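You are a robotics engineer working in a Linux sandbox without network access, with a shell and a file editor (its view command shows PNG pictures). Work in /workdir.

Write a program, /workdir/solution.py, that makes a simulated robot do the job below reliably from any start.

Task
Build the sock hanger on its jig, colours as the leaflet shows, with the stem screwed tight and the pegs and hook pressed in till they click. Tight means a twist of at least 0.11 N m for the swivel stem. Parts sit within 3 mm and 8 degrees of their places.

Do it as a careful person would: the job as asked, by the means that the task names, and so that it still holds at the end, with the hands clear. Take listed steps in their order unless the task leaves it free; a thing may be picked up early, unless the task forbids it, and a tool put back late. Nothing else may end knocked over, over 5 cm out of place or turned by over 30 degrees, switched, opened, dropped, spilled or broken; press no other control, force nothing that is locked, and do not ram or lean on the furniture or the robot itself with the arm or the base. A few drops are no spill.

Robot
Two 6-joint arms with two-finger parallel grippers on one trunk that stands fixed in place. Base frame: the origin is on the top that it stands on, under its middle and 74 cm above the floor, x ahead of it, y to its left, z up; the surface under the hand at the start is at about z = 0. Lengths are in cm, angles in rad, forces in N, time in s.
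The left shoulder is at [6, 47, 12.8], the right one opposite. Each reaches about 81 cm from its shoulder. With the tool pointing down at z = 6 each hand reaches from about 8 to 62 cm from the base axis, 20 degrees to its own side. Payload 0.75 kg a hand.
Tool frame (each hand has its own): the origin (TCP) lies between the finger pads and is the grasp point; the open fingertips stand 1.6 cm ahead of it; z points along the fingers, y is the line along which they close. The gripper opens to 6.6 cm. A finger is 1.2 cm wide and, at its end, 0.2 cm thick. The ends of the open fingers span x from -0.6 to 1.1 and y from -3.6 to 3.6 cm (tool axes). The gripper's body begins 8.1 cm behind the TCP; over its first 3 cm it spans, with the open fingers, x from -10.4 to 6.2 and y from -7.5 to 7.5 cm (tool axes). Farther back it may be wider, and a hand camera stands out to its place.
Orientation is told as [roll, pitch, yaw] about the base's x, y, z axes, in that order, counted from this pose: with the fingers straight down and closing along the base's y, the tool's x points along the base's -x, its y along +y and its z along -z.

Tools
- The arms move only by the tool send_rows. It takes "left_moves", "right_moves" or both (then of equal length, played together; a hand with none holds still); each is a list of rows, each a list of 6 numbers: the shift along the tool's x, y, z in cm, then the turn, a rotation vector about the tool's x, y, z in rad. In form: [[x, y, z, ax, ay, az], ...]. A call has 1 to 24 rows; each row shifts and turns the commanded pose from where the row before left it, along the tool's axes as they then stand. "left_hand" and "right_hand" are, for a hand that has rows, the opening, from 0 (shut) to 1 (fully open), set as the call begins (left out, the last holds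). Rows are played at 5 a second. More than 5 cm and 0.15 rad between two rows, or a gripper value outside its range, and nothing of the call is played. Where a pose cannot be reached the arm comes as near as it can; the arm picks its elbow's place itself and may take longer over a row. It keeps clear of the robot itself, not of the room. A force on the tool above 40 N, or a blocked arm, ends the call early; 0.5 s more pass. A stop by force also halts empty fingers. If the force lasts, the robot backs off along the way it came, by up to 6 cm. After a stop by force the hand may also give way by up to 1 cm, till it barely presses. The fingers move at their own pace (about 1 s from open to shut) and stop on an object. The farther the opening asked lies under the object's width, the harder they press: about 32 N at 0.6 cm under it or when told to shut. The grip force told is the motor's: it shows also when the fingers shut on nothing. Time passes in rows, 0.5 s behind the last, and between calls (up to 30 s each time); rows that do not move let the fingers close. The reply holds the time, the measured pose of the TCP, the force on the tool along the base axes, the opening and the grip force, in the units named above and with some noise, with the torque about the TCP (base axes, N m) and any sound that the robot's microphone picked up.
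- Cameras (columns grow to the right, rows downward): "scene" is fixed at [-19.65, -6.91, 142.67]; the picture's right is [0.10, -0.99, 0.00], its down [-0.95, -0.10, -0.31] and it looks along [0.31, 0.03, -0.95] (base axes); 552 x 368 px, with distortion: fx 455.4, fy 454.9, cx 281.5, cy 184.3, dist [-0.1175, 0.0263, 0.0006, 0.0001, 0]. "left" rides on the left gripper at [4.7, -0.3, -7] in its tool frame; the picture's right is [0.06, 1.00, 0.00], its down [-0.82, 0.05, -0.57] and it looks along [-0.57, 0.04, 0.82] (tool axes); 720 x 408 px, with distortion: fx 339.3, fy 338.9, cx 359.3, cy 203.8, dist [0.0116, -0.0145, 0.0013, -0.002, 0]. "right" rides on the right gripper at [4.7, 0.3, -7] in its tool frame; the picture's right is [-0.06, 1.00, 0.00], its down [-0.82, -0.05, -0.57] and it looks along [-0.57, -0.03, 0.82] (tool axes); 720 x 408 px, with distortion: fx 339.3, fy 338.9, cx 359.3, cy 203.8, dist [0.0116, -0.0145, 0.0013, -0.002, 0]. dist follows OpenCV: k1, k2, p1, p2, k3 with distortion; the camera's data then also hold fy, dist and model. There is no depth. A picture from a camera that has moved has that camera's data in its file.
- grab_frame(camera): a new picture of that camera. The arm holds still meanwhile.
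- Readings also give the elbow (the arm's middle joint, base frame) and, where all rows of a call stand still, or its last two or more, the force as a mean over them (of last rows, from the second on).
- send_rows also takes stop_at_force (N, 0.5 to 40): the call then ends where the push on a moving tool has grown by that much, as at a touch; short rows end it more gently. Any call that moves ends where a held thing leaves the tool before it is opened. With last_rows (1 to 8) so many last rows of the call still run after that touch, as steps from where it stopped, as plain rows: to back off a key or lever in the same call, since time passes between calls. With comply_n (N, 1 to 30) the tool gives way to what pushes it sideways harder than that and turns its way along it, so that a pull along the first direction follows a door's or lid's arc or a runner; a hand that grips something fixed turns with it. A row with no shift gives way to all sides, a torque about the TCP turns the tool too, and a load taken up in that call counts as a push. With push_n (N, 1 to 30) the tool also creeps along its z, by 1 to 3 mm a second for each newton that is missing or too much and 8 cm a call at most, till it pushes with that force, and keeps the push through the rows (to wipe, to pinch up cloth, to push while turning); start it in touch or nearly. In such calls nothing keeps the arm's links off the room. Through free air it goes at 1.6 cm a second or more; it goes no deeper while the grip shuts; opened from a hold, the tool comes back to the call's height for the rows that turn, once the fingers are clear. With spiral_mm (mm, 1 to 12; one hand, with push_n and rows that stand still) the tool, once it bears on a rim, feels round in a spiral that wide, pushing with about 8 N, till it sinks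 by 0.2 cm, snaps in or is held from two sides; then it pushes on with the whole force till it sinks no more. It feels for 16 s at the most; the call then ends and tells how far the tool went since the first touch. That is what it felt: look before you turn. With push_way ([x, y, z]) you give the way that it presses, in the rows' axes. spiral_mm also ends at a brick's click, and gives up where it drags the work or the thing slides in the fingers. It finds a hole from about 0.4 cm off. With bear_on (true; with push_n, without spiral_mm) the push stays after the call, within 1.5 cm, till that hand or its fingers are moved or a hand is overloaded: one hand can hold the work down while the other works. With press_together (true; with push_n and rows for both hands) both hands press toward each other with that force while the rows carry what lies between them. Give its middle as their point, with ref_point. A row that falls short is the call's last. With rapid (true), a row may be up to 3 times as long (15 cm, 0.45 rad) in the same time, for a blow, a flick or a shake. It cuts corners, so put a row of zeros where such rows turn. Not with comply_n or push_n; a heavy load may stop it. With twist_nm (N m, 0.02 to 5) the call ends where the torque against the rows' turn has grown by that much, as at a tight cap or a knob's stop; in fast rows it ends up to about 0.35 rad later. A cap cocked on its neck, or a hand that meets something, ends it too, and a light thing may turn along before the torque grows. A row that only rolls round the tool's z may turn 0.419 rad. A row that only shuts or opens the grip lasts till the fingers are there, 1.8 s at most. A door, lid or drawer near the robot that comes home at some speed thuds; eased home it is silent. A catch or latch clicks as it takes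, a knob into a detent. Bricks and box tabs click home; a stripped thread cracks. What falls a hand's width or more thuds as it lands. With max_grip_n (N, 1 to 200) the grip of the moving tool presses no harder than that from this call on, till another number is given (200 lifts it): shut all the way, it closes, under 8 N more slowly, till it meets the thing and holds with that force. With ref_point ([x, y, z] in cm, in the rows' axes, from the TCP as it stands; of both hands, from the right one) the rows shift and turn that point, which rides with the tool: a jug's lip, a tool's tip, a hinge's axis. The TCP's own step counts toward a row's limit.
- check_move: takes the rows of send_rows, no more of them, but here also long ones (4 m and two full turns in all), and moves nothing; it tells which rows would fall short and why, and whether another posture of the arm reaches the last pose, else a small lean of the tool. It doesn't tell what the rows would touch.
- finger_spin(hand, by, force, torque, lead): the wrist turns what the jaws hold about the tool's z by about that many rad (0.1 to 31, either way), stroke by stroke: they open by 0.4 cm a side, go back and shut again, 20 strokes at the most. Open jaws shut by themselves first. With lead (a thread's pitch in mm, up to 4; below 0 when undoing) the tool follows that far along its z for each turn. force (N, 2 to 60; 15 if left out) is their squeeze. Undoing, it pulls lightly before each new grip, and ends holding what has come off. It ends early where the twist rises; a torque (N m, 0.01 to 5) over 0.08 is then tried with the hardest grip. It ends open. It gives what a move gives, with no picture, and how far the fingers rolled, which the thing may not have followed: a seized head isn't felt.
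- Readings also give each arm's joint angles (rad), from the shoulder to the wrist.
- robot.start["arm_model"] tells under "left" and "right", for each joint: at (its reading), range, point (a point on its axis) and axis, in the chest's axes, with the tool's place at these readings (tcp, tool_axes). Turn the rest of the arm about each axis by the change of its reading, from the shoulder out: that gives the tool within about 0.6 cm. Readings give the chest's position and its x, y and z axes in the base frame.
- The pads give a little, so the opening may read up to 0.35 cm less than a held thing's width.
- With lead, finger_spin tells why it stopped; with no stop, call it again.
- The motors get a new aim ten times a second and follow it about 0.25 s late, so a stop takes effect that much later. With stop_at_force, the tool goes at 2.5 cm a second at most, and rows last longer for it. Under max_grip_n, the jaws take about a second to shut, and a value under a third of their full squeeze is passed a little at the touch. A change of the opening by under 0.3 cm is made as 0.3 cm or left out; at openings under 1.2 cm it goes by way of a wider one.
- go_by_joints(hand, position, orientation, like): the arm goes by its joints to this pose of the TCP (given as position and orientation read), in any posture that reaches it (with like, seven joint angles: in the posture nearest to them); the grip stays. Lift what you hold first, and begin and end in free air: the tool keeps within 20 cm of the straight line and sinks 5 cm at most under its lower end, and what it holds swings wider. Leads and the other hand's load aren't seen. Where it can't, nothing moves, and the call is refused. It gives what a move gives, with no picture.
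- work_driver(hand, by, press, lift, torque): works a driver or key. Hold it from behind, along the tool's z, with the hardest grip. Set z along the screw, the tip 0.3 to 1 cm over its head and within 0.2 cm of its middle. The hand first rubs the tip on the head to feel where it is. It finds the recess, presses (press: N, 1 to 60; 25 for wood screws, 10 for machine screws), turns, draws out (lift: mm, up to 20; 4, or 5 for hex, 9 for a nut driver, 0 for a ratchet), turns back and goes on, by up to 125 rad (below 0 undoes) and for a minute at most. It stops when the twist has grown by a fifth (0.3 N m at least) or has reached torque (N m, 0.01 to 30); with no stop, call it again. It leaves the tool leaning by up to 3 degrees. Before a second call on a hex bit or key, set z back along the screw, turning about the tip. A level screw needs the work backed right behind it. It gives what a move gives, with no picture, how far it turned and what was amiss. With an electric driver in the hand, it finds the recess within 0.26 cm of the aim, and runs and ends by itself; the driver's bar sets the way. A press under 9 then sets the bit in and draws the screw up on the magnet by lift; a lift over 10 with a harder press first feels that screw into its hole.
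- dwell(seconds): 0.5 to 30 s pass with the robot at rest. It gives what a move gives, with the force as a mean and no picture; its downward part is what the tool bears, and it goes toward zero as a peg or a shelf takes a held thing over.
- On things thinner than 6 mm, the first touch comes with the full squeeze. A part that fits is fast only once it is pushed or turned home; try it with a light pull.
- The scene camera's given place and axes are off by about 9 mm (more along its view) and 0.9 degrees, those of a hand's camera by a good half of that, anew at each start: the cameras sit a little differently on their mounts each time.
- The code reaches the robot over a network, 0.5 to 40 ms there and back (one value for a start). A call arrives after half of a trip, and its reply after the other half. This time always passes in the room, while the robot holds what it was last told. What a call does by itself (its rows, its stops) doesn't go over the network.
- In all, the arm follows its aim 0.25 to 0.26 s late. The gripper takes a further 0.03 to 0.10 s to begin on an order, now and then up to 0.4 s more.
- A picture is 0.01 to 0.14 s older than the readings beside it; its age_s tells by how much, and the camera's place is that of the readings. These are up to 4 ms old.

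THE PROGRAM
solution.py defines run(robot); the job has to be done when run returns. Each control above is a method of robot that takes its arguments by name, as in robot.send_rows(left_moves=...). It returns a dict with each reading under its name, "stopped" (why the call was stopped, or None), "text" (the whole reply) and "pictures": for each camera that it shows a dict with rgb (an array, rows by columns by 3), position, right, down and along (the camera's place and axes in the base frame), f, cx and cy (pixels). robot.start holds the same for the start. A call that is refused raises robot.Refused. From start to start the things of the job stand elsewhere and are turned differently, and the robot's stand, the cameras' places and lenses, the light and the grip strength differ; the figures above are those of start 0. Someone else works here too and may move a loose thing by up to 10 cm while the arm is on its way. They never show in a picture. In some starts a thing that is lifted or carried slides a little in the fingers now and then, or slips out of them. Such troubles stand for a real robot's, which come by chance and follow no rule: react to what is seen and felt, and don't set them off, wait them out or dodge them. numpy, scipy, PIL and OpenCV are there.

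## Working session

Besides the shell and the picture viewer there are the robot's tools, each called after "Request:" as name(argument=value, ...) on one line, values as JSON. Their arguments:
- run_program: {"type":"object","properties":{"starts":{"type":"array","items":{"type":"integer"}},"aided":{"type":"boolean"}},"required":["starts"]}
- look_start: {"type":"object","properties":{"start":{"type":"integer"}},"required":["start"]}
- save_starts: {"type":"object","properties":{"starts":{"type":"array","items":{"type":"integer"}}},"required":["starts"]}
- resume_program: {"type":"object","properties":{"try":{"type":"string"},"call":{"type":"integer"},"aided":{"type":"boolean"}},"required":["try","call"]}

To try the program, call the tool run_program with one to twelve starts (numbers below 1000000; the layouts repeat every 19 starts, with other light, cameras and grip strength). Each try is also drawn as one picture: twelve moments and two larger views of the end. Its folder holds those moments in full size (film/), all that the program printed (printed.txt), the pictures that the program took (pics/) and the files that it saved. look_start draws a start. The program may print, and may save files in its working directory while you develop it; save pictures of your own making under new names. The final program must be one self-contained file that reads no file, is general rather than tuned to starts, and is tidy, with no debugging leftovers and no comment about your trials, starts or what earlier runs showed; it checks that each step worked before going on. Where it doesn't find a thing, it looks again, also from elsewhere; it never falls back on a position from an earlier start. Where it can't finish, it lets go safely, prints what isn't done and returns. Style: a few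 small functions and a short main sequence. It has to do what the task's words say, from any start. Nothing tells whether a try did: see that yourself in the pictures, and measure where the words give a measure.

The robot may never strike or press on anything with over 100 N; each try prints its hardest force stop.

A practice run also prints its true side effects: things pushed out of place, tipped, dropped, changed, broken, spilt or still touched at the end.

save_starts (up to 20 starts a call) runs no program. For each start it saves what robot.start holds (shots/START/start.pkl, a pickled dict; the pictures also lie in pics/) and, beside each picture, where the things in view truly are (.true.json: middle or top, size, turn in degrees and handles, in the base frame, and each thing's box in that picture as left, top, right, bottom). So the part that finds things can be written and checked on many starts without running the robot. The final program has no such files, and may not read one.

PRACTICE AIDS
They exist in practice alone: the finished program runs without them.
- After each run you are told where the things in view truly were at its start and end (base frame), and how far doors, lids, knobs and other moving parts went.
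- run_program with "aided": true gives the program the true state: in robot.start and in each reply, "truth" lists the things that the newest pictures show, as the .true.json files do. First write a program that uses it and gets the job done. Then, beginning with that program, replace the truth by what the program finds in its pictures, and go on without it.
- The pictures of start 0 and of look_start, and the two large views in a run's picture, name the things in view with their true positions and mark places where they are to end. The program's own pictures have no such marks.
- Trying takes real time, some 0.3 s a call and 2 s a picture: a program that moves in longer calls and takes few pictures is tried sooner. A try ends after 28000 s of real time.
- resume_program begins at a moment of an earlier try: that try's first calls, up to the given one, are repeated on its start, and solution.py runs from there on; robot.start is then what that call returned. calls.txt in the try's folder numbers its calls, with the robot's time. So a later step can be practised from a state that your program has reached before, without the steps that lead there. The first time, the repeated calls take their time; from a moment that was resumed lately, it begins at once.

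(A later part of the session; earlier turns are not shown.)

View /workdir/tmp/a.png

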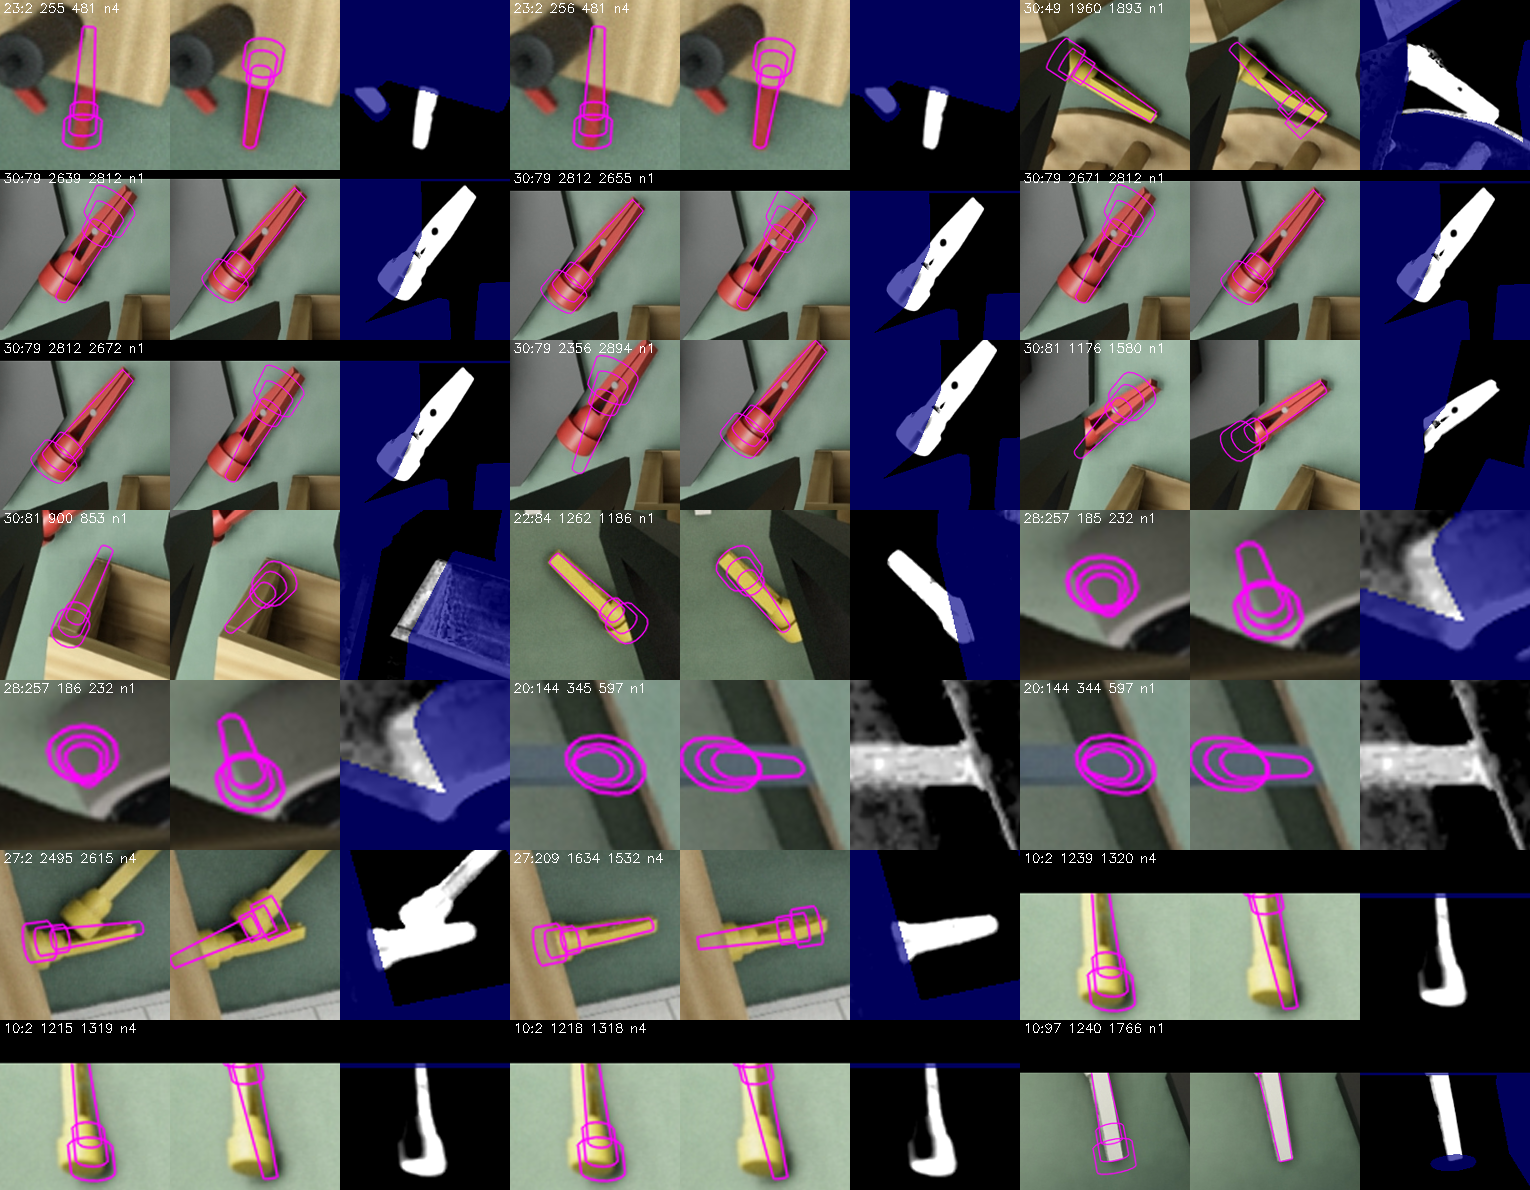

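```bash
cd /workdir; ls; wc -l src/*.py; cat src/a_base.py
```

```text
__pycache__
dev
pics
runs
shots
solution.py
src
start0
tmp
  331 src/a_base.py
  228 src/b_vision.py
  150 src/c_things.py
  200 src/d_bench.py
  217 src/e_handling.py
  287 src/f_job.py
 1413 total
"""Builds the sock hanger on its jig: twelve pegs as the leaflet shows, then the stem, then the hook.

Lengths are in cm and angles in rad. A pose is a 4 x 4 matrix; most helpers also take stacks of poses.
"""
from collections import namedtuple
from contextlib import suppress
from itertools import product

import cv2
import numpy as np
from numpy.linalg import inv, norm
from scipy.optimize import least_squares
from scipy.spatial.transform import Rotation


class Trouble(Exception):
    """A step did not go as planned."""


class NoWay(Trouble):
    """No free path was found."""


class Stopped(Trouble):
    """The robot ended a move early."""


# ---------------------------------------------------------------- poses and solids

X, Y, Z = range(3)
UP = np.array([0.0, 0.0, 1.0])
CHANCE = np.random.default_rng(0)
Solid = namedtuple("Solid", "pose half radius pad")  # a box, widened by a radius round its z axis


def unit(v):
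    return v / norm(v, axis=-1, keepdims=True)


def shift(*xyz):
    offset = np.stack(np.broadcast_arrays(*xyz), -1) if len(xyz) == 3 else np.asarray(xyz[0])
    pose = np.tile(np.eye(4), offset.shape[:-1] + (1, 1))
    pose[..., :3, 3] = offset
    return pose


def turn(axis, angle):
    pose = np.tile(np.eye(4), np.shape(angle) + (1, 1))
    i, j = (axis + 1) % 3, (axis + 2) % 3
    pose[..., i, i] = pose[..., j, j] = np.cos(angle)
    pose[..., j, i], pose[..., i, j] = np.sin(angle), -np.sin(angle)
    return pose


def from_row(row):
    """The pose for a shift followed by a rotation vector."""
    pose = shift(row[..., :3])
    pose[..., :3, :3] = Rotation.from_rotvec(row[..., 3:]).as_matrix()
    return pose


def to_row(pose):
    return np.concatenate([at(pose), Rotation.from_matrix(pose[..., :3, :3]).as_rotvec()], -1)


def at(pose):
    return pose[..., :3, 3]


def carry(pose, points):
    return points @ pose[..., :3, :3].swapaxes(-1, -2) + pose[..., None, :3, 3]


def grid(*axes):
    """All combinations of the given values, one array for each axis."""
    return np.array(list(product(*axes)), float).T


def gaps(points, solid):
    """How far each point lies outside a solid's padding."""
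    beyond = np.abs(carry(inv(solid.pose), points)) - solid.half
    out = np.maximum(beyond, 0)
    side = np.hypot(out[:, 0], out[:, 1]) + np.minimum(beyond[:, :2].max(1), 0) - solid.radius
    inside = np.minimum(np.maximum(side, beyond[:, 2]), 0)
    return np.hypot(np.maximum(side, 0), out[:, 2]) + inside - solid.pad


def clearance(balls, solids, most=3.0):
    """The least gap to any solid, for each set of balls (rows of x, y, z, radius)."""
    flat = balls.reshape(-1, 4)
    gap = np.full(len(flat), most, float)
    for solid in solids:
        reach = np.abs(solid.pose[:3, :3]) @ np.add(solid.half, [solid.radius, solid.radius, 0])
        reach, middle = reach + solid.pad + most, at(solid.pose)
        near = np.flatnonzero(flat[:, Z] - flat[:, 3] < middle[Z] + reach[Z])
        for axis in (Y, X):
            near = near[np.abs(flat[near, axis] - middle[axis]) - flat[near, 3] < reach[axis]]
        gap[near] = np.minimum(gap[near], gaps(flat[near, :3], solid) - flat[near, 3])
    return gap.reshape(balls.shape[:-1]).min(-1)


def skin(sections, step, radius):
    """Balls over the surface of a block given by its cross-sections (z, x0, x1, y0, y1)."""
    def spaced(a, b):
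        return np.linspace(a, b, int(np.max(np.abs(np.subtract(b, a))) / step) + 2)
    levels = np.vstack([spaced(a, b)[:-1] for a, b in zip(sections, sections[1:])] + [sections[-1]])
    return np.array([(x, y, z, radius) for z, x0, x1, y0, y1 in levels
                     for x in spaced(x0, x1) for y in spaced(y0, y1)
                     if x in (x0, x1) or y in (y0, y1) or z == levels[0][0]])


def carry_balls(pose, balls):
    points = carry(pose, balls[:, :3])
    return np.concatenate([points, np.broadcast_to(balls[:, 3:], points.shape[:-1] + (1,))], -1)


# ---------------------------------------------------------------- the arms

OPEN = 6.6
TIP = 1.6  # the fingertips' place along the tool's z
FINGER = skin([(TIP, -.42, .82, 0, .2), (-3.8, -2.1, 2.9, 0, 2.2), (-5, -1.8, 2.6, 0, 2.4),
               (-7.5, -1.5, 2.3, 0, 2.4)], 1.2, 0.02)
FINGER_CORNERS = np.vstack([grid((-.45, .85), (0, .25), [TIP]).T, grid((-1.8, 2.2), (0, 2.2), (-3.8, -7)).T])
PALM = np.vstack([skin([(-7.5, -1.3, 2.3, -7.5, 7.5), (-9.8, -1.3, 2.3, -7.5, 7.5)], 1.9, 0.2),
                  skin([(-7.2, 2.3, 6.3, -1.1, 1.1), (-9.6, 2.3, 6.3, -1.1, 1.1)], 1.4, 0.1),
                  skin([(-9.7, -10.2, 2, -3.3, 3.3), (-13.7, -11.6, 2, -3.3, 3.3)], 2.3, 0.5),
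                  [(0, 0, z, 3.6) for z in (-15, -18, -21)]])
FOREARM = np.array([(x, 0, 0, 3.8) for x in range(0, 30, 3)], float)
LOWEST = np.array([-2.9, -1.7, 0.45, -2.95, 0.35, -2.97])  # the wrist stays bent one way
HIGHEST = np.array([2.9, 1.15, 2.95, 2.95, 2.12, 2.97])
DEAD_BAND = np.array([4, 3, 6, 2.5, 2, 3.5]) * 1e-3  # how far friction makes each joint trail its aim,
BAND_BY_REACH = np.array([0, .19, 0, 0, 0, 0]) * 1e-3  # and how much more for each cm that the arm reaches out
GIVE = np.array([3, 3, 5, 12, 15, 30]) * 1e-5  # rad for each N cm on a joint
TRANSIT_ROOM = 2.0


def hand(width):
    finger = FINGER + [0, width / 2, 0, 0]
    return np.vstack([finger, finger * [1, -1, 1, 1], PALM])


class Arm:
    """One arm: its kinematics, corrected by calibration, and its moves."""

    def __init__(self, robot, side):
        self.robot, self.side = robot, side
        self.sign = 1 if side == "left" else -1
        self.shoulder = np.add(robot.start["arm_model"][side]["point"][1], [0, 0, 12.8])
        self.errors = np.zeros(18)  # of the joints' zeros, the shoulder's pose and the camera's pose
        self.load = self.hold = None  # the part in the fingers, and its pose in the tool's frame
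        self.clicked = False
        self.read(robot.start)
        self.aim, self.sag = self.q, np.zeros(6)

    def links(self, q):
        """Poses of the upper arm, the forearm and the tool for joint angles free of error."""
        q = np.moveaxis(q, -1, 0)
        upper = shift(self.shoulder) @ turn(Z, -self.sign * q[0]) @ turn(Y, q[1])
        fore = upper @ shift(6, 0, 30) @ turn(Y, q[2] - np.pi / 2)
        wrist = turn(X, -self.sign * q[3]) @ turn(Y, q[4]) @ turn(X, -self.sign * q[5])
        return upper, fore, fore @ shift(30, 0, 0) @ wrist @ shift(20, 0, 0) @ turn(Y, np.pi / 2)

    def footing(self):
        return shift(self.shoulder) @ from_row(self.errors[6:12]) @ shift(-self.shoulder)

    def tool(self, q=None):
        """Where the tool truly is at these readings of the joints."""
        return self.footing() @ self.links((self.q if q is None else q) + self.errors[:6])[2]

    def joints(self, pose, slack=0):
        """Readings that put the tool at a pose; NaN if it is out of reach."""
        pose = inv(self.footing()) @ pose
        x, y, z = np.moveaxis(at(pose) - 20 * pose[..., :3, Z] - self.shoulder, -1, 0)
        out, upper, kink = np.hypot(x, y), np.hypot(6, 30), np.arctan2(6, 30)
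        span = np.hypot(out, z)
        with np.errstate(invalid="ignore"):
            lift = np.pi / 2 - np.arctan2(z, out) - np.arccos((span ** 2 + 36) / (2 * upper * span)) - kink
            elbow = np.pi - np.arccos((1836 - span ** 2) / (60 * upper)) + kink
        swing = np.arctan2(y, x)
        w = turn(Y, np.pi / 2 - lift - elbow) @ turn(Z, -swing) @ pose @ turn(Y, -np.pi / 2)
        q = np.stack([-self.sign * swing, lift, elbow, -self.sign * np.arctan2(w[..., 1, 0], -w[..., 2, 0]),
                      np.arccos(w[..., 0, 0].clip(-1, 1)), -self.sign * np.arctan2(w[..., 0, 1], w[..., 0, 2])], -1)
        q = q - self.errors[:6]
        return np.where(((q > LOWEST - slack) & (q < HIGHEST + slack)).all(-1, keepdims=True), q, np.nan)

    def jacobian(self, q):
        poses = self.links(q + np.vstack([np.zeros(6), 1e-5 * np.eye(6)]))[2]
        return to_row(inv(poses[0]) @ poses[1:]).T / 1e-5

    def balls(self, q, width, loaded=True):
        """The forearm, the hand and what it holds, as balls."""
        _, fore, tool = (self.footing() @ link for link in self.links(q + self.errors[:6]))
        balls = hand(width)
        if self.load and loaded:
            balls = np.vstack([balls, carry_balls(self.hold, self.load.kind.balls)])
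        return np.concatenate([carry_balls(tool, balls), carry_balls(fore, FOREARM)], -2)

    def fingers(self):
        """The corners of each finger."""
        return [carry(self.tool(), (FINGER_CORNERS + [0, self.width / 2, 0]) * [1, side, 1]) for side in (1, -1)]

    def solids(self, q=None):
        """The arm as an obstacle for the other one."""
        upper, fore, tool = self.links((self.q if q is None else q) + self.errors[:6])
        return [Solid(upper @ shift(3, 0, 15), (6, 4, 19), 0, 3),
                Solid(fore @ shift(15, 0, 0), (18, 4, 4), 0, 3),
                Solid(tool @ shift(.4, 0, -3), (3, 4.5, 4.6), 0, 2),
                Solid(tool @ shift(2.5, 0, -8.6), (3.8, 7.5, 1.3), 0, 2.5),
                Solid(tool @ shift(-4, 0, -12), (7.5, 3.3, 2.3), 0, 2.5),
                Solid(tool @ shift(0, 0, -18), (0, 0, 5), 3.6, 2.5),
                *([Solid(tool @ self.hold, (0, 0, 7.5), 2.5, 1)] if self.load else [])]

    def read(self, reply):
        """Takes in a reply; the joints' coarse readings are sharpened by that of the tool's pose."""
        self.reply, self.width = reply, reply[self.side + "_width"]
        roll, pitch, yaw = reply[self.side + "_orientation"]
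        told = shift(reply[self.side + "_position"]) @ turn(Z, yaw) @ turn(Y, pitch) @ turn(X, roll)
        q = np.delete(reply[self.side + "_joint angles"], 2)
        weights = np.array([.1, .1, .1, 1, 1, 1])
        slope = weights[:, None] * self.jacobian(q)
        miss = weights * to_row(inv(self.links(q)[2]) @ told @ turn(Y, np.pi))
        self.q = q + np.linalg.solve(slope.T @ slope + np.eye(6), slope.T @ miss)

    def spaced(self, corners, fine=1):
        """Joint angles through the corners, near enough to each other to be played as rows."""
        path = []
        for a, b in zip(corners, corners[1:]):
            poses = self.links(np.linspace(a, b, 9))[2]
            steps = to_row(inv(poses[:-1]) @ poses[1:])
            count = 8 * max(norm(steps[:, :3], axis=1).max() / 4, norm(steps[:, 3:], axis=1).max() / .12)
            path.extend(np.linspace(a, b, int(max(count, np.abs(b - a).max() / .15) * fine) + 2)[1:])

    def settle(self):
        """Tells the robot outright to stay where it is, so that its aim is known exactly."""
        told = (self.reply[self.side + name] for name in ("_position", "_orientation", "_joint angles"))
        self.aim = self.q
        self.read(self.robot.go_by_joints(hand=self.side, **dict(zip(("position", "orientation", "like"), told))))

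    def play(self, aims, width=None, **options):
        """Sends the motors through a list of aims, and listens for a click."""
        aims = self.spaced([self.aim, *aims])
        if width is not None:
            options[self.side + "_hand"] = min(width / OPEN, 1.0)
        for part in np.split(aims, range(24, len(aims), 24)):
            poses = self.links(np.vstack([self.aim, part]))[2]
            options[self.side + "_moves"] = np.round(to_row(inv(poses[:-1]) @ poses[1:]), 7).tolist()
            self.read(self.robot.send_rows(**options))
            self.clicked |= any(word in str(self.reply.get("heard")) for word in ("snap", "click"))
            self.aim = part[-1]
            if self.reply["stopped"] or "out of reach" in self.reply["text"] or norm(self.aim - self.q) > .4:
                self.aim = self.q
                raise Stopped(self.reply["stopped"] or "the %s arm did not follow" % self.side)

    def follow(self, path, **options):
        """Moves the joints along a path, aiming beyond it by their sag and their friction; and learns the sag."""
        _, elbow, tool = self.links(path[-1])
        band = DEAD_BAND + BAND_BY_REACH * norm((at(elbow + tool) / 2 - self.shoulder)[:2])
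        gone, way, aims = norm((path[-1] - self.q)[:5]), np.zeros(6), []
        for before, q in zip([self.q, *path], path):
            way = np.clip(way + (q - before) / .004, -1, 1)
            aims.append(q + self.sag + band * way)
        self.play([*aims, aims[-1]], **options)
        if norm(self.reply[self.side + "_wrist_force"]) < 14:
            miss = path[-1] - self.q
            self.sag = self.sag + miss * min(.45 + gone, 1, (.012 + .05 * gone) / np.abs(miss).max())

    def slide(self, goal, step=1.5, **options):
        self.follow(self.line(goal, step), **options)

    def line(self, goal, step):
        """Joint angles along the straight line from the tool's pose to another."""
        start = self.tool()
        move = to_row(inv(start) @ goal)
        count = int(max(norm(move[:3]) / step, norm(move[3:]) / .08)) + 1
        path = self.joints(start @ from_row(np.linspace(0, 1, count + 1)[1:, None] * move), slack=.07)
        if not (np.abs(np.diff([self.q, *path], axis=0)) < .7).all():
            raise Trouble("the %s arm cannot follow the line" % self.side)
        return path

    def trace(self, poses, within=.2):
        """Goes gently through the poses, correcting the tool's place at each."""
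        for pose in poses:
            misses = [at(self.tool() - pose)]
            while len(misses) < 2 or norm(misses[-1] * [1, 1, .7]) > within and len(misses) < 6:
                self.slide(pose, np.clip(norm(misses[-1]) / 3, .15, .6), stop_at_force=22)
                misses.append(at(self.tool() - pose))
                if len(misses) > 3 and min(misses[-2:] @ unit(misses[-3])) > max(.5, .7 * norm(misses[-3])):
                    raise Trouble("something is in the way of the %s hand" % self.side)

    def press(self, goal):
        """Pushes straight down to the goal ever harder, eases off, and if nothing clicked tries afresh."""
        for most in (23, 26, 29):
            path = self.line(goal, .3) + self.sag
            give = GIVE * (-UP @ goal[:3, :3] @ self.jacobian(path[-1])[:3])
            self.play(path + np.linspace(3, 8, len(path))[:, None] * give)
            for force in range(12, 53, 4):
                short = (self.tool() - goal)[Z, 3]
                if self.clicked or short < -.5 or self.reply[self.side + "_wrist_force"][Z] > most:
                    break
                self.play([path[-1] + force * give] * 2)
            self.play([self.q + self.sag] * 3)
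            if self.clicked or abs(short) > .8:
                return
            self.trace([shift(0, 0, short + .5) @ goal], .1)

    def grip(self, width, **options):
        for _ in range(2):
            with suppress(Stopped):
                return self.play([self.aim] * 2, width, **options)

    def route(self, goal, solids, width):
        """Corners of a free path to the goal: straight if it can be, else by ever wider detours."""
        ends = clearance(self.balls(np.array([self.q, goal]), width), solids)
        for attempt in range(400):
            size = min(0.15 + attempt / 60, 1.5)
            detour = CHANCE.normal([0, -.18, -.3, 0, 0, 0], [.25, .2, .25, .3, .4, .5], (2, 6)) * size
            along = np.sort(CHANCE.uniform(-.5, 1.5, (2, 1)), 0).clip(0, 1)
            vias = (self.q + along * (goal - self.q) + detour).clip(LOWEST, HIGHEST)
            corners = [self.q, *vias[:(attempt > 0) + (attempt > 10)], goal]
            path = self.spaced(corners, fine=2)
            gone = np.cumsum(norm(np.diff([self.q, *path], axis=0), axis=1)) * 4
            need = np.minimum(np.minimum(ends[0] + gone, ends[1] + gone[-1] - gone) - .3, TRANSIT_ROOM)
            if all((clearance(self.balls(path[k::3], width), solids) >= need[k::3]).all()
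                   for k in range(min(3, len(path)))):
                return corners
        raise NoWay("no free way for the %s arm" % self.side)

    def travel(self, goal, solids, width=None):
        corners = self.route(goal, solids, max(self.width, width or 0))
        self.follow(self.spaced(np.repeat(corners, 2, 0)[1:-1]), width=width)  # a pause keeps corners from being cut
```

```bash
cd /workdir; cat src/b_vision.py src/c_things.py
```

```text
# ---------------------------------------------------------------- pictures

def ramp(value, low, high):
    return np.clip((value - low) / (high - low), 0, 1)


def hull(pixels):
    return pixels[cv2.convexHull(pixels.astype(np.float32), returnPoints=False)[:, 0]]


COLOURS = {  # ramps on a pixel's tones, counted from those of the table; the lowest of them counts
    "blue": lambda r, b, light: [ramp(1.6 * b - r, .2, .8)],
    "red": lambda r, b, light: [ramp(r + .8 * b, .4, .8), ramp(light, -2.6, -2.2)],
    "yellow": lambda r, b, light: [ramp(-b, .12, .42), ramp(-b - r, -.14, .06)],
    "white": lambda r, b, light: [ramp(r + b + .15 * light, .14, .34), ramp(r + b, .1, .2), ramp(b - .5 * r, -.2, -.1),
                                  ramp(r - .5 * b, -.15, -.03), ramp(light, -.8, -.4)],
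    "shaded white": lambda r, b, light: [ramp(r + b, .07, .22), ramp(b - .5 * r, -.2, -.08),
                                         ramp(r - .5 * b, -.12, -.02), ramp(light, -1.3, -.9)],
    "grey": lambda r, b, light: [ramp(np.abs(r - b), .4, .25), ramp(light, -.8, -.5)],
    "jet": lambda r, b, light: [ramp(np.abs(r - b + .05), .5, .35), ramp(light, -.5, -.9)],
    "wood": lambda r, b, light: [ramp(r - .6 * b + .2 * np.minimum(light, 0), .1, .24), ramp(r + b, -.35, -.15),
                                 ramp(r + b, .75, .55)],
    "black": lambda r, b, light: [ramp(light, .1, -.7), ramp(r, .03, .11), ramp(r, .8, .6)],
}


class View:
    """A picture freed of distortion, with its camera's pose and maps of the colours in it."""

    def __init__(self, picture, arm):
        self.focal = np.array([picture["f"], picture.get("fy", picture["f"])])
        self.middle = np.array([picture["cx"], picture["cy"]])
        self.size = picture["rgb"].shape[1::-1]
        lens = np.vstack([np.c_[np.diag(self.focal), self.middle], UP])
        bend = np.array(picture.get("dist", [0.0] * 5))
        maps = cv2.initUndistortRectifyMap(lens, bend, None, lens, self.size, cv2.CV_32FC1)
        self.rgb = cv2.remap(picture["rgb"], *maps, cv2.INTER_LINEAR, borderMode=cv2.BORDER_REPLICATE)
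        told = shift(picture["position"])
        told[:3, :3] = Rotation.from_matrix(np.c_[picture["right"], picture["down"], picture["along"]]).as_matrix()
        self.arm, self.q, self.mount = arm, arm.q, inv(arm.links(arm.q)[2]) @ told
        self.fingers, self.maps = arm.fingers(), {}
        self.place()
        self.uncover()

    def uncover(self):
        """Takes the whole picture into account again, but for its rim and the hand's own fingers."""
        self.clear = np.pad(np.ones(np.subtract(self.size[::-1], 6), np.uint8), 3)
        for points in self.fingers:
            self.hide(points)

    def place(self):
        self.pose = self.arm.tool(self.q) @ self.mount @ from_row(self.arm.errors[12:])

    def project(self, points, camera=None):
        local = carry(inv(self.pose if camera is None else camera), points)
        return local[..., :2] / np.maximum(local[..., 2:], 0.5) * self.focal + self.middle

    def onto(self, pixels, height, camera=None):
        """Where the pixels' rays meet a level plane."""
        camera = self.pose if camera is None else camera
        rays = np.c_[(pixels - self.middle) / self.focal, np.ones(len(pixels))] @ camera[:3, :3].T
        return at(camera) + rays * (height - camera[Z, 3]) / np.minimum(rays[:, 2:], -1e-3)

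    def corners(self, points):
        return hull(self.project(points)).round().astype(np.int32)

    def hide(self, points):
        """Leaves the part of the picture that a convex thing covers out of account."""
        corners = self.corners(points)
        cv2.fillConvexPoly(self.clear, corners, 0)
        cv2.polylines(self.clear, [corners], True, 0, 5)

    def tones(self):
        """Logarithms of red over green, blue over green, and green."""
        red, green, blue = cv2.split(np.log(cv2.GaussianBlur(self.rgb + np.float32(4), (0, 0), .7)))
        return red - green, blue - green, green

    def table_tone(self):
        """The commonest of the greenish tones in the picture."""
        tones, tone = np.dstack(self.tones())[::6, ::6].reshape(-1, 3), np.array([-.2, -.13, 0])
        for _ in range(4):
            tone = np.median(tones[np.argsort(norm((tones - tone)[:, :2], axis=1))[:len(tones) // 5]], 0)
        return tone

    def colour(self, name, blur=0):
        """How surely each pixel has that colour, from 0 to 255."""
        if name not in self.maps:
            tones = [tone - np.float32(table) for tone, table in zip(self.tones(), self.arm.table_tone)]
            self.maps[name] = (255 * np.min(COLOURS[name](*tones), 0)).astype(np.uint8)
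        return cv2.GaussianBlur(self.maps[name], (0, 0), blur) if blur else self.maps[name]

    def keep_new(self, name, backdrop):
        """Keeps of a colour only what differs from an earlier view from the same place, soft shadows apart."""
        now, before = (np.log(cv2.GaussianBlur(view.rgb + np.float32(15), (0, 0), 1)) for view in (self, backdrop))
        change = (128 + 100 * (now - before)).clip(0, 255).astype(np.uint8)
        change = cv2.absdiff(change, cv2.medianBlur(change, 81)).max(-1)
        new = self.colour({"white": "grey", "black": "jet"}.get(name, name)) * ramp(change, 7., 20.)
        self.maps[name] = cv2.morphologyEx(new.astype(np.uint8), cv2.MORPH_OPEN, np.ones((3, 3)))

    def fill_gaps(self, name):
        """Fills in narrow gaps in a colour, as that between a peg's legs."""
        self.maps[name] = cv2.morphologyEx(self.colour(name), cv2.MORPH_CLOSE, np.ones((9, 9)))

    def index(self, points):
        """Where the points show in the flattened picture; those beyond it fall on its rim."""
        lens = np.vstack([np.c_[np.diag(self.focal), self.middle + .5], UP]) @ inv(self.pose)[:3]
        column, row, depth = (lens[:, :3] @ points.reshape(-1, 3).T + lens[:, 3:]).astype(np.float32)
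        column, row = ((along / np.maximum(depth, 1e-3)).clip(0, size - 1).astype(np.int32)
                       for along, size in zip((column, row), self.size))
        return (row * self.size[0] + column).reshape(points.shape[:-1])


def evidence(views, colour, points, blur=0):
    """How much each point has the colour, from 0 to 1, in the views that see it; and whether any does."""
    total, seen = np.zeros((2,) + points.shape[:-1], np.uint16)
    for view in views:
        index = view.index(points)
        total += np.take(view.colour(colour, blur) * view.clear, index)
        seen += np.take(view.clear, index)
    return total / np.maximum(seen, 1) / 255, seen > 0


def fit(views, colour, outline, spread, blurs):
    """Finds the numbers, each near zero, with which a shape covers just what has its colour.

    outline(view, numbers, pixels) tells how far the pixels lie outside the shape, in pixels.
    """
    steps = np.zeros(len(spread) + 1)

    def outside(view, steps, pixels):  # the last number widens the shape, as colours bleed
        return outline(view, steps[:-1] * spread, pixels) - .2 * steps[-1]
    for blur in blurs:
        samples = []
        for view in views:
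            pixels = band(view, lambda pixels: outside(view, steps, pixels), 2 * blur + 1)
            pixels = CHANCE.permutation(pixels)[:int(6000 / blur)]
            samples.append((view, pixels, view.colour(colour, blur / 2)[pixels[:, 1], pixels[:, 0]] / 255))

        def misfit(trial):
            return np.concatenate([.5 - .5 * np.tanh(outside(view, trial, pixels) / blur) - shade
                                   for view, pixels, shade in samples] + [trial])
        steps = least_squares(misfit, steps, max_nfev=6, ftol=1e-3, xtol=1e-3, loss="soft_l1", f_scale=.3).x
    return steps[:-1] * spread


def band(view, outside, width):
    """The pixels in clear view that lie within some width of an outline."""
    coarse = np.mgrid[3:view.size[0] - 3:7, 3:view.size[1] - 3:7].reshape(2, -1).T
    coarse = coarse[np.abs(outside(coarse)) < width + 5]
    pixels = (coarse[:, None] + np.mgrid[-3:4, -3:4].reshape(2, -1).T).reshape(-1, 2)
    return pixels[(np.abs(outside(pixels)) < width) & (view.clear[pixels[:, 1], pixels[:, 0]] > 0)]


# ---------------------------------------------------------------- the ring, and calibration on it

RING_BOTTOM, RING_TOP = 7.6, 8.35
EYES = np.array([(radius * np.cos(k * np.pi / 4), radius * np.sin(k * np.pi / 4), RING_TOP)
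                 for radius, first in ((6, 1), (11.5, 0), (11.5, 1)) for k in range(first, 8, 2)])
ERROR_SPREAD = np.repeat([.05, .05, .3, .005, .6, .01], 3)


def ring_outside(x, y):
    """How far points lie outside the ring, seen from above."""
    x, y = np.maximum(np.abs(x), np.abs(y)), np.minimum(np.abs(x), np.abs(y))
    out = np.hypot(x, y)
    eye = np.min([np.hypot(x - a, y - b) for a, b, _ in EYES[::4]], 0)
    parts = [np.abs(out - 11.5) - .37, np.abs(out - 6) - .335, np.maximum(y - .445, out - 11.5),
             eye - 1.4, out - 1.8]
    return np.maximum(np.min(parts, 0), .975 - eye)


def ring_match(view, poses, blur):
    """How well the ring, at each of some poses, matches the blue in a view."""
    points = np.random.default_rng(0).uniform([-14, -14, 8], [14, 14, 8], (500, 3))
    pattern = ramp(ring_outside(points[:, X], points[:, Y]), .6, -.2)
    blue = evidence([view], "blue", carry(poses, points), blur)[0]
    blue, pattern = blue - blue.mean(1, keepdims=True), pattern - pattern.mean()
    return blue @ pattern / (norm(blue, axis=1) + 1) / norm(pattern)


def find_ring(view, around, reach, yaws):
    """The ring's pose as a view shows it, or None."""
    x, y = grid(*[np.arange(-reach, reach, .6)] * 2)
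    blur = .35 * view.focal[0] / norm(at(view.pose) - at(around))
    places = around @ shift(x, y, 0)
    places = places[np.argsort(-evidence([view], "blue", at(places) + 8 * UP, 2 * blur)[0])[:150]]
    poses = np.concatenate([places @ turn(Z, yaw) @ shift(0, 0, z) for yaw in yaws for z in (-1, 0, 1)])
    match = ring_match(view, poses, blur)
    return poses[match.argmax()] if match.max() > .3 else None


def camera_by_ring(view, ring, blurs=(7, 4, 2.5, 1.3, 1.3)):
    """The camera's pose in the ring's frame, found from a near guess at the ring's pose; or None."""
    camera = inv(ring) @ view.pose
    pivot = shift(0, 0, norm(at(camera) - 8 * UP))

    def outline(view, row, pixels):
        trial = camera @ pivot @ from_row(row) @ inv(pivot)
        low, high = view.onto(pixels, RING_BOTTOM, trial), view.onto(pixels, RING_TOP, trial)
        points = np.array([low, (low + high) / 2, high])
        return ring_outside(points[..., X], points[..., Y]).min(0) * view.focal[0] / norm(low - at(trial), axis=1)
    row = fit([view], "blue", outline, np.array([2, 2, 2, .1, .1, .1]), blurs)
    camera = camera @ pivot @ from_row(row) @ inv(pivot)
    return camera if ring_match(view, (view.pose @ inv(camera))[None], 2)[0] > .5 else None


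def solve_errors(arms, ring, sightings):
    """Sets the arms' errors so that their cameras' poses agree with those that the ring showed.

    Returns the ring's pose and how badly each sighting fits.
    """
    ahead, scales = shift(0, 0, 25), np.array([.03, .03, .05, .004, .004, .002])

    def ring_at(steps):
        return ring @ shift(3 * steps[-3], 3 * steps[-2], 0) @ turn(Z, .1 * steps[-1])

    def misfit(steps):
        for arm, errors in zip(arms, steps[:-3].reshape(2, -1)):
            arm.errors = errors * ERROR_SPREAD
        for view, _ in sightings:
            view.place()
        misses = [inv(ring_at(steps) @ camera @ ahead) @ view.pose @ ahead for view, camera in sightings]
        return np.r_[(to_row(np.array(misses)) / scales).ravel(), steps]
    steps = np.r_[np.concatenate([arm.errors / ERROR_SPREAD for arm in arms]), 0, 0, 0]
    steps = least_squares(misfit, steps, loss="soft_l1", f_scale=3, max_nfev=12, ftol=1e-4).x
    return ring_at(steps), norm(misfit(steps)[:-len(steps)].reshape(-1, 6), axis=1)


# ---------------------------------------------------------------- the things, and how they are found

class Kind:
    """The shape of a thing, made of convex pieces, and the ways in which it may stand or lie."""

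    def __init__(self, name, rests, rods=(), boxes=(), inside=None, outside=()):
        self.name, self.rests, self.solids, self.pieces, balls = name, rests, list(boxes), [], []
        for solid in boxes:
            self.pieces.append(carry(solid.pose, grid(*[(-half, half) for half in solid.half]).T))
        for a, b in np.array(rods, float):
            length, around = norm(b[:3] - a[:3]), np.arange(16) * np.pi / 8
            pose = shift((a + b)[:3] / 2) @ turn(Y, np.arctan2(b[X] - a[X], b[Z] - a[Z]))
            self.solids.append(Solid(pose, (0, 0, length / 2), (a[3] + b[3]) / 2, 0))
            self.pieces.append(carry(pose, np.array([(r * np.cos(t), r * np.sin(t), z) for t in around
                                                     for z, r in ((-length / 2, a[3]), (length / 2, b[3]))])))
            balls.extend(np.linspace(a, b, int(length) + 3)[1:-1])
        self.balls = np.array(balls)
        around = at(turn(Z, np.arange(6) * np.pi / 3) @ shift(.6, 0, 0))
        self.body = np.array([ball[:3] + ball[3] * way for ball in balls for way in around])
        self.inside = self.balls[:, :3] if inside is None else np.array(inside, float)
        self.outside = np.array(outside, float).reshape(-1, 3)

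    def outline(self, view, pose, pixels):
        """How far the pixels lie outside the thing's picture."""
        distances = []
        for piece in self.pieces:
            corners = hull(view.project(carry(pose, piece)))
            normals = unit(np.roll(corners, -1, 0) - corners)[:, ::-1] * [1, -1]
            distances.append((pixels @ normals.T - (corners * normals).sum(1)).max(1))
        return np.min(distances, 0)


def drum(z0, r0, z1, r1):
    return (0, 0, z0, r0), (0, 0, z1, r1)


def box(x, y, z, *half):
    return Solid(shift(x, y, z), half, 0, 0)


STAND_TOP = 7.4
ARC = [(2.1 * np.cos(t), 0, 5.3 + 2.1 * np.sin(t), .42) for t in np.linspace(-np.pi / 2, 3.5, 10)]
PEG = Kind("peg", [shift(0, 0, 1.25) @ turn(Y, -1.44)],
           rods=[drum(-.7, 1.2, .7, 1.2), drum(-1.7, .85, 0, .87), drum(-6.9, .4, -1, .65)],
           inside=[(0, y, z) for y in (-.8, 0, .8) for z in (-.35, .35)] + [(0, 0, -z) for z in np.arange(1.3, 6.7, .7)],
           outside=[(0, y * side, z) for side in (1, -1) for y, z in
                    ((.6, 1.6), (1.9, 0), (1.3, -2.8), (1.2, -4), (1.1, -5.2), (1.1, -6.3), (.3, -7.7))])
STEM = Kind("stem", [shift(0, 0, 3.7), shift(0, 0, STAND_TOP + 3.7), shift(0, 0, 1.3) @ turn(Y, np.pi / 2)],
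            rods=[drum(-3.7, 1.3, 1.3, 1.3), drum(0, .38, 2.5, .38)],
            inside=grid((-.7, .7), (-.7, .7), (-3, -1, 1)).T, outside=grid((-2.5, 2.5), (-2.5, 2.5), (-1, 1)).T)
HOOK = Kind("hook", [shift(0, 0, 1.5), shift(0, 0, STAND_TOP + 1.5), shift(0, 0, 1.1) @ turn(X, 1.66)],
            rods=[drum(-1.5, 1.1, .85, 1.1), drum(0, .45, 3.4, .42), *zip(ARC, ARC[1:])])
STAND = Kind("stand", [shift(0, 0, STAND_TOP)], boxes=[box(0, 0, -3.7, 11, 5.8, 3.7)],
             inside=grid((-10, -7, -2.7, 2.7, 7, 10), (-4.8, 0, 4.8), [0]).T,
             outside=np.vstack([grid((-9, -3, 3, 9), (-7.3, 7.3), [0]).T, grid((-12.5, 12.5), (-4, 0, 4), [0]).T]))
STAND.solids = [box(0, 0, -.7, 11, 5.8, .7), box(0, 0, -7.2, 11, 5.8, .2),  # its long sides are open
                box(10.3, 0, -3.7, .7, 5.8, 3.7), box(-10.3, 0, -3.7, .7, 5.8, 3.7)]
LEAFLET = Kind("leaflet", [turn(Y, np.pi / 6) @ shift(0, 0, 13)],
               boxes=[box(.1, 0, 2.5, .1, 21, 15),
                      Solid(shift(0, 0, -13) @ turn(Y, -np.pi / 6) @ shift(10, 0, .1), (9.6, 21, .1), 0, 0)],
               inside=np.vstack([grid([0], (-19.5, -11, -1, 9, 19.5), (-11, -2.5, 2.5, 10.5)).T]),
               outside=np.vstack([grid([-.5], (-18, -9, 0, 9, 18), [-14]).T, grid([0], (-23, 23), (-11, -7, -3)).T]))
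JIG = Kind("jig", [], rods=[drum(0, 13, 1.2, 13), drum(0, 12.05, RING_TOP, 12.05), drum(RING_TOP, .9, 10.2, .9),
                            *[((x, y, RING_BOTTOM, 1.4), (x, y, z, 1.4)) for x, y, z in EYES[4:]]])
FOOT = Kind("foot", [], rods=[drum(0, 11.2, .7, 11.2), drum(0, 8, 17, 8)])
MAST = Kind("mast", [], rods=[drum(0, 6, 8, 6), ((0, 0, 0, 3.5), (-3, 0, 20, 3.5))])
FLAT = (.5, .5, 0, 0, 0, .2)  # how freely a thing shifts and turns in a fit


class Thing:
    def __init__(self, kind, colour, pose):
        self.kind, self.colour, self.pose = kind, colour, pose

    def __str__(self):
        return "%s %s" % (self.colour, self.kind.name)

    def solids(self, pad=0):
        return [solid._replace(pose=self.pose @ solid.pose, pad=pad) for solid in self.kind.solids]

    def hide_in(self, views):
        for view, piece in product(views, self.kind.pieces):
            view.hide(carry(self.pose, piece))

    def match(self, views, poses=None):
        """How much more the thing's colour shows inside it than around it, and how much of it is in view."""
        poses = self.pose if poses is None else poses
        inside, seen = evidence(views, self.colour, carry(poses, self.kind.inside))
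        outside = evidence(views, self.colour, carry(poses, self.kind.outside))[0]
        return inside.mean(-1) - outside.sum(-1) / max(len(self.kind.outside), 1), seen.mean(-1)

    def lacks(self, view):
        """How much of the thing is in view but has not its colour."""
        inside, seen = evidence([view], self.colour, carry(self.pose, self.kind.inside))
        return np.mean(seen & (inside < .2))

    def support(self, views):
        """How many of the pixels that the thing covers have its colour, less those that have not."""
        total = 0
        for view in views:
            shape = np.zeros_like(view.clear)
            for piece in self.kind.pieces:
                cv2.fillConvexPoly(shape, view.corners(carry(self.pose, piece)), 1)
            total += np.sum(np.where(view.colour(self.colour)[shape & view.clear > 0] > 50, 1, -.6))
        return total

    def refine(self, views, spread, frame=np.eye(4), blurs=(5, 2.5, 1.3)):
        """Fits the pose to the views; the spread tells how freely it may shift and turn along a frame's axes."""
        free, pivot = np.flatnonzero(spread), shift(at(self.pose) - at(frame)) @ frame

        def moved(numbers):
            return pivot @ from_row(np.bincount(free, numbers, 6)) @ inv(pivot) @ self.pose

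        def outline(view, numbers, pixels):
            return self.kind.outline(view, moved(numbers), pixels)
        self.pose = moved(fit(views, self.colour, outline, np.array(spread)[free], blurs))

    def refine_at_rest(self, views):
        """Fits the pose of a thing that stands or lies; a peg is also tried end for end."""
        self.refine(views, FLAT)
        if self.kind is PEG:
            middle = shift(at(self.pose @ shift(0, 0, -3.1)))
            turned = Thing(PEG, self.colour, middle @ turn(Z, np.pi) @ inv(middle) @ self.pose)
            turned.refine(views, FLAT)
            self.pose = max(self, turned, key=lambda peg: peg.support(views)).pose


def find(views, kind, colour, count, least=.45):
    """Up to so many things of a kind and colour, the clearest first. They are then hidden in the views."""
    step = .5 if len(kind.balls) else 1.5
    x, y = grid(np.arange(3, 75, step), np.arange(-56, 56, step))
    rests = np.repeat([shift(0, 0, rest[Z, 3]) @ shift(-at(rest)) @ rest for rest in kind.rests], len(x), 0)
    places = np.tile(shift(x, y, 0), (len(kind.rests), 1, 1))
    likely = evidence(views, colour, at(places) + at(rests))[0] > .45
    poses = (places[likely] @ turn(Z, np.arange(0, 6.2, np.pi / 18))[:, None] @ rests[likely]).reshape(-1, 4, 4)
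    found = []
    for _ in range(count + 3):
        match = Thing(kind, colour, None).match(views, poses)[0]
        poses = poses[np.argsort(-match)[:min(np.sum(match > least - .15), 3000)]]
        if len(found) == count or not len(poses):
            break
        thing = Thing(kind, colour, poses[0])
        near = sorted(views, key=lambda view: norm(at(view.pose) - at(poses[0])) / (thing.match([view])[1] + .01))
        thing.refine_at_rest(near[:4])
        if thing.match(views)[0] > least:
            found.append(thing)
            thing.hide_in(views)
        poses = poses[norm(at(poses) - at(poses[0]), axis=1) > 1]
    return found
```

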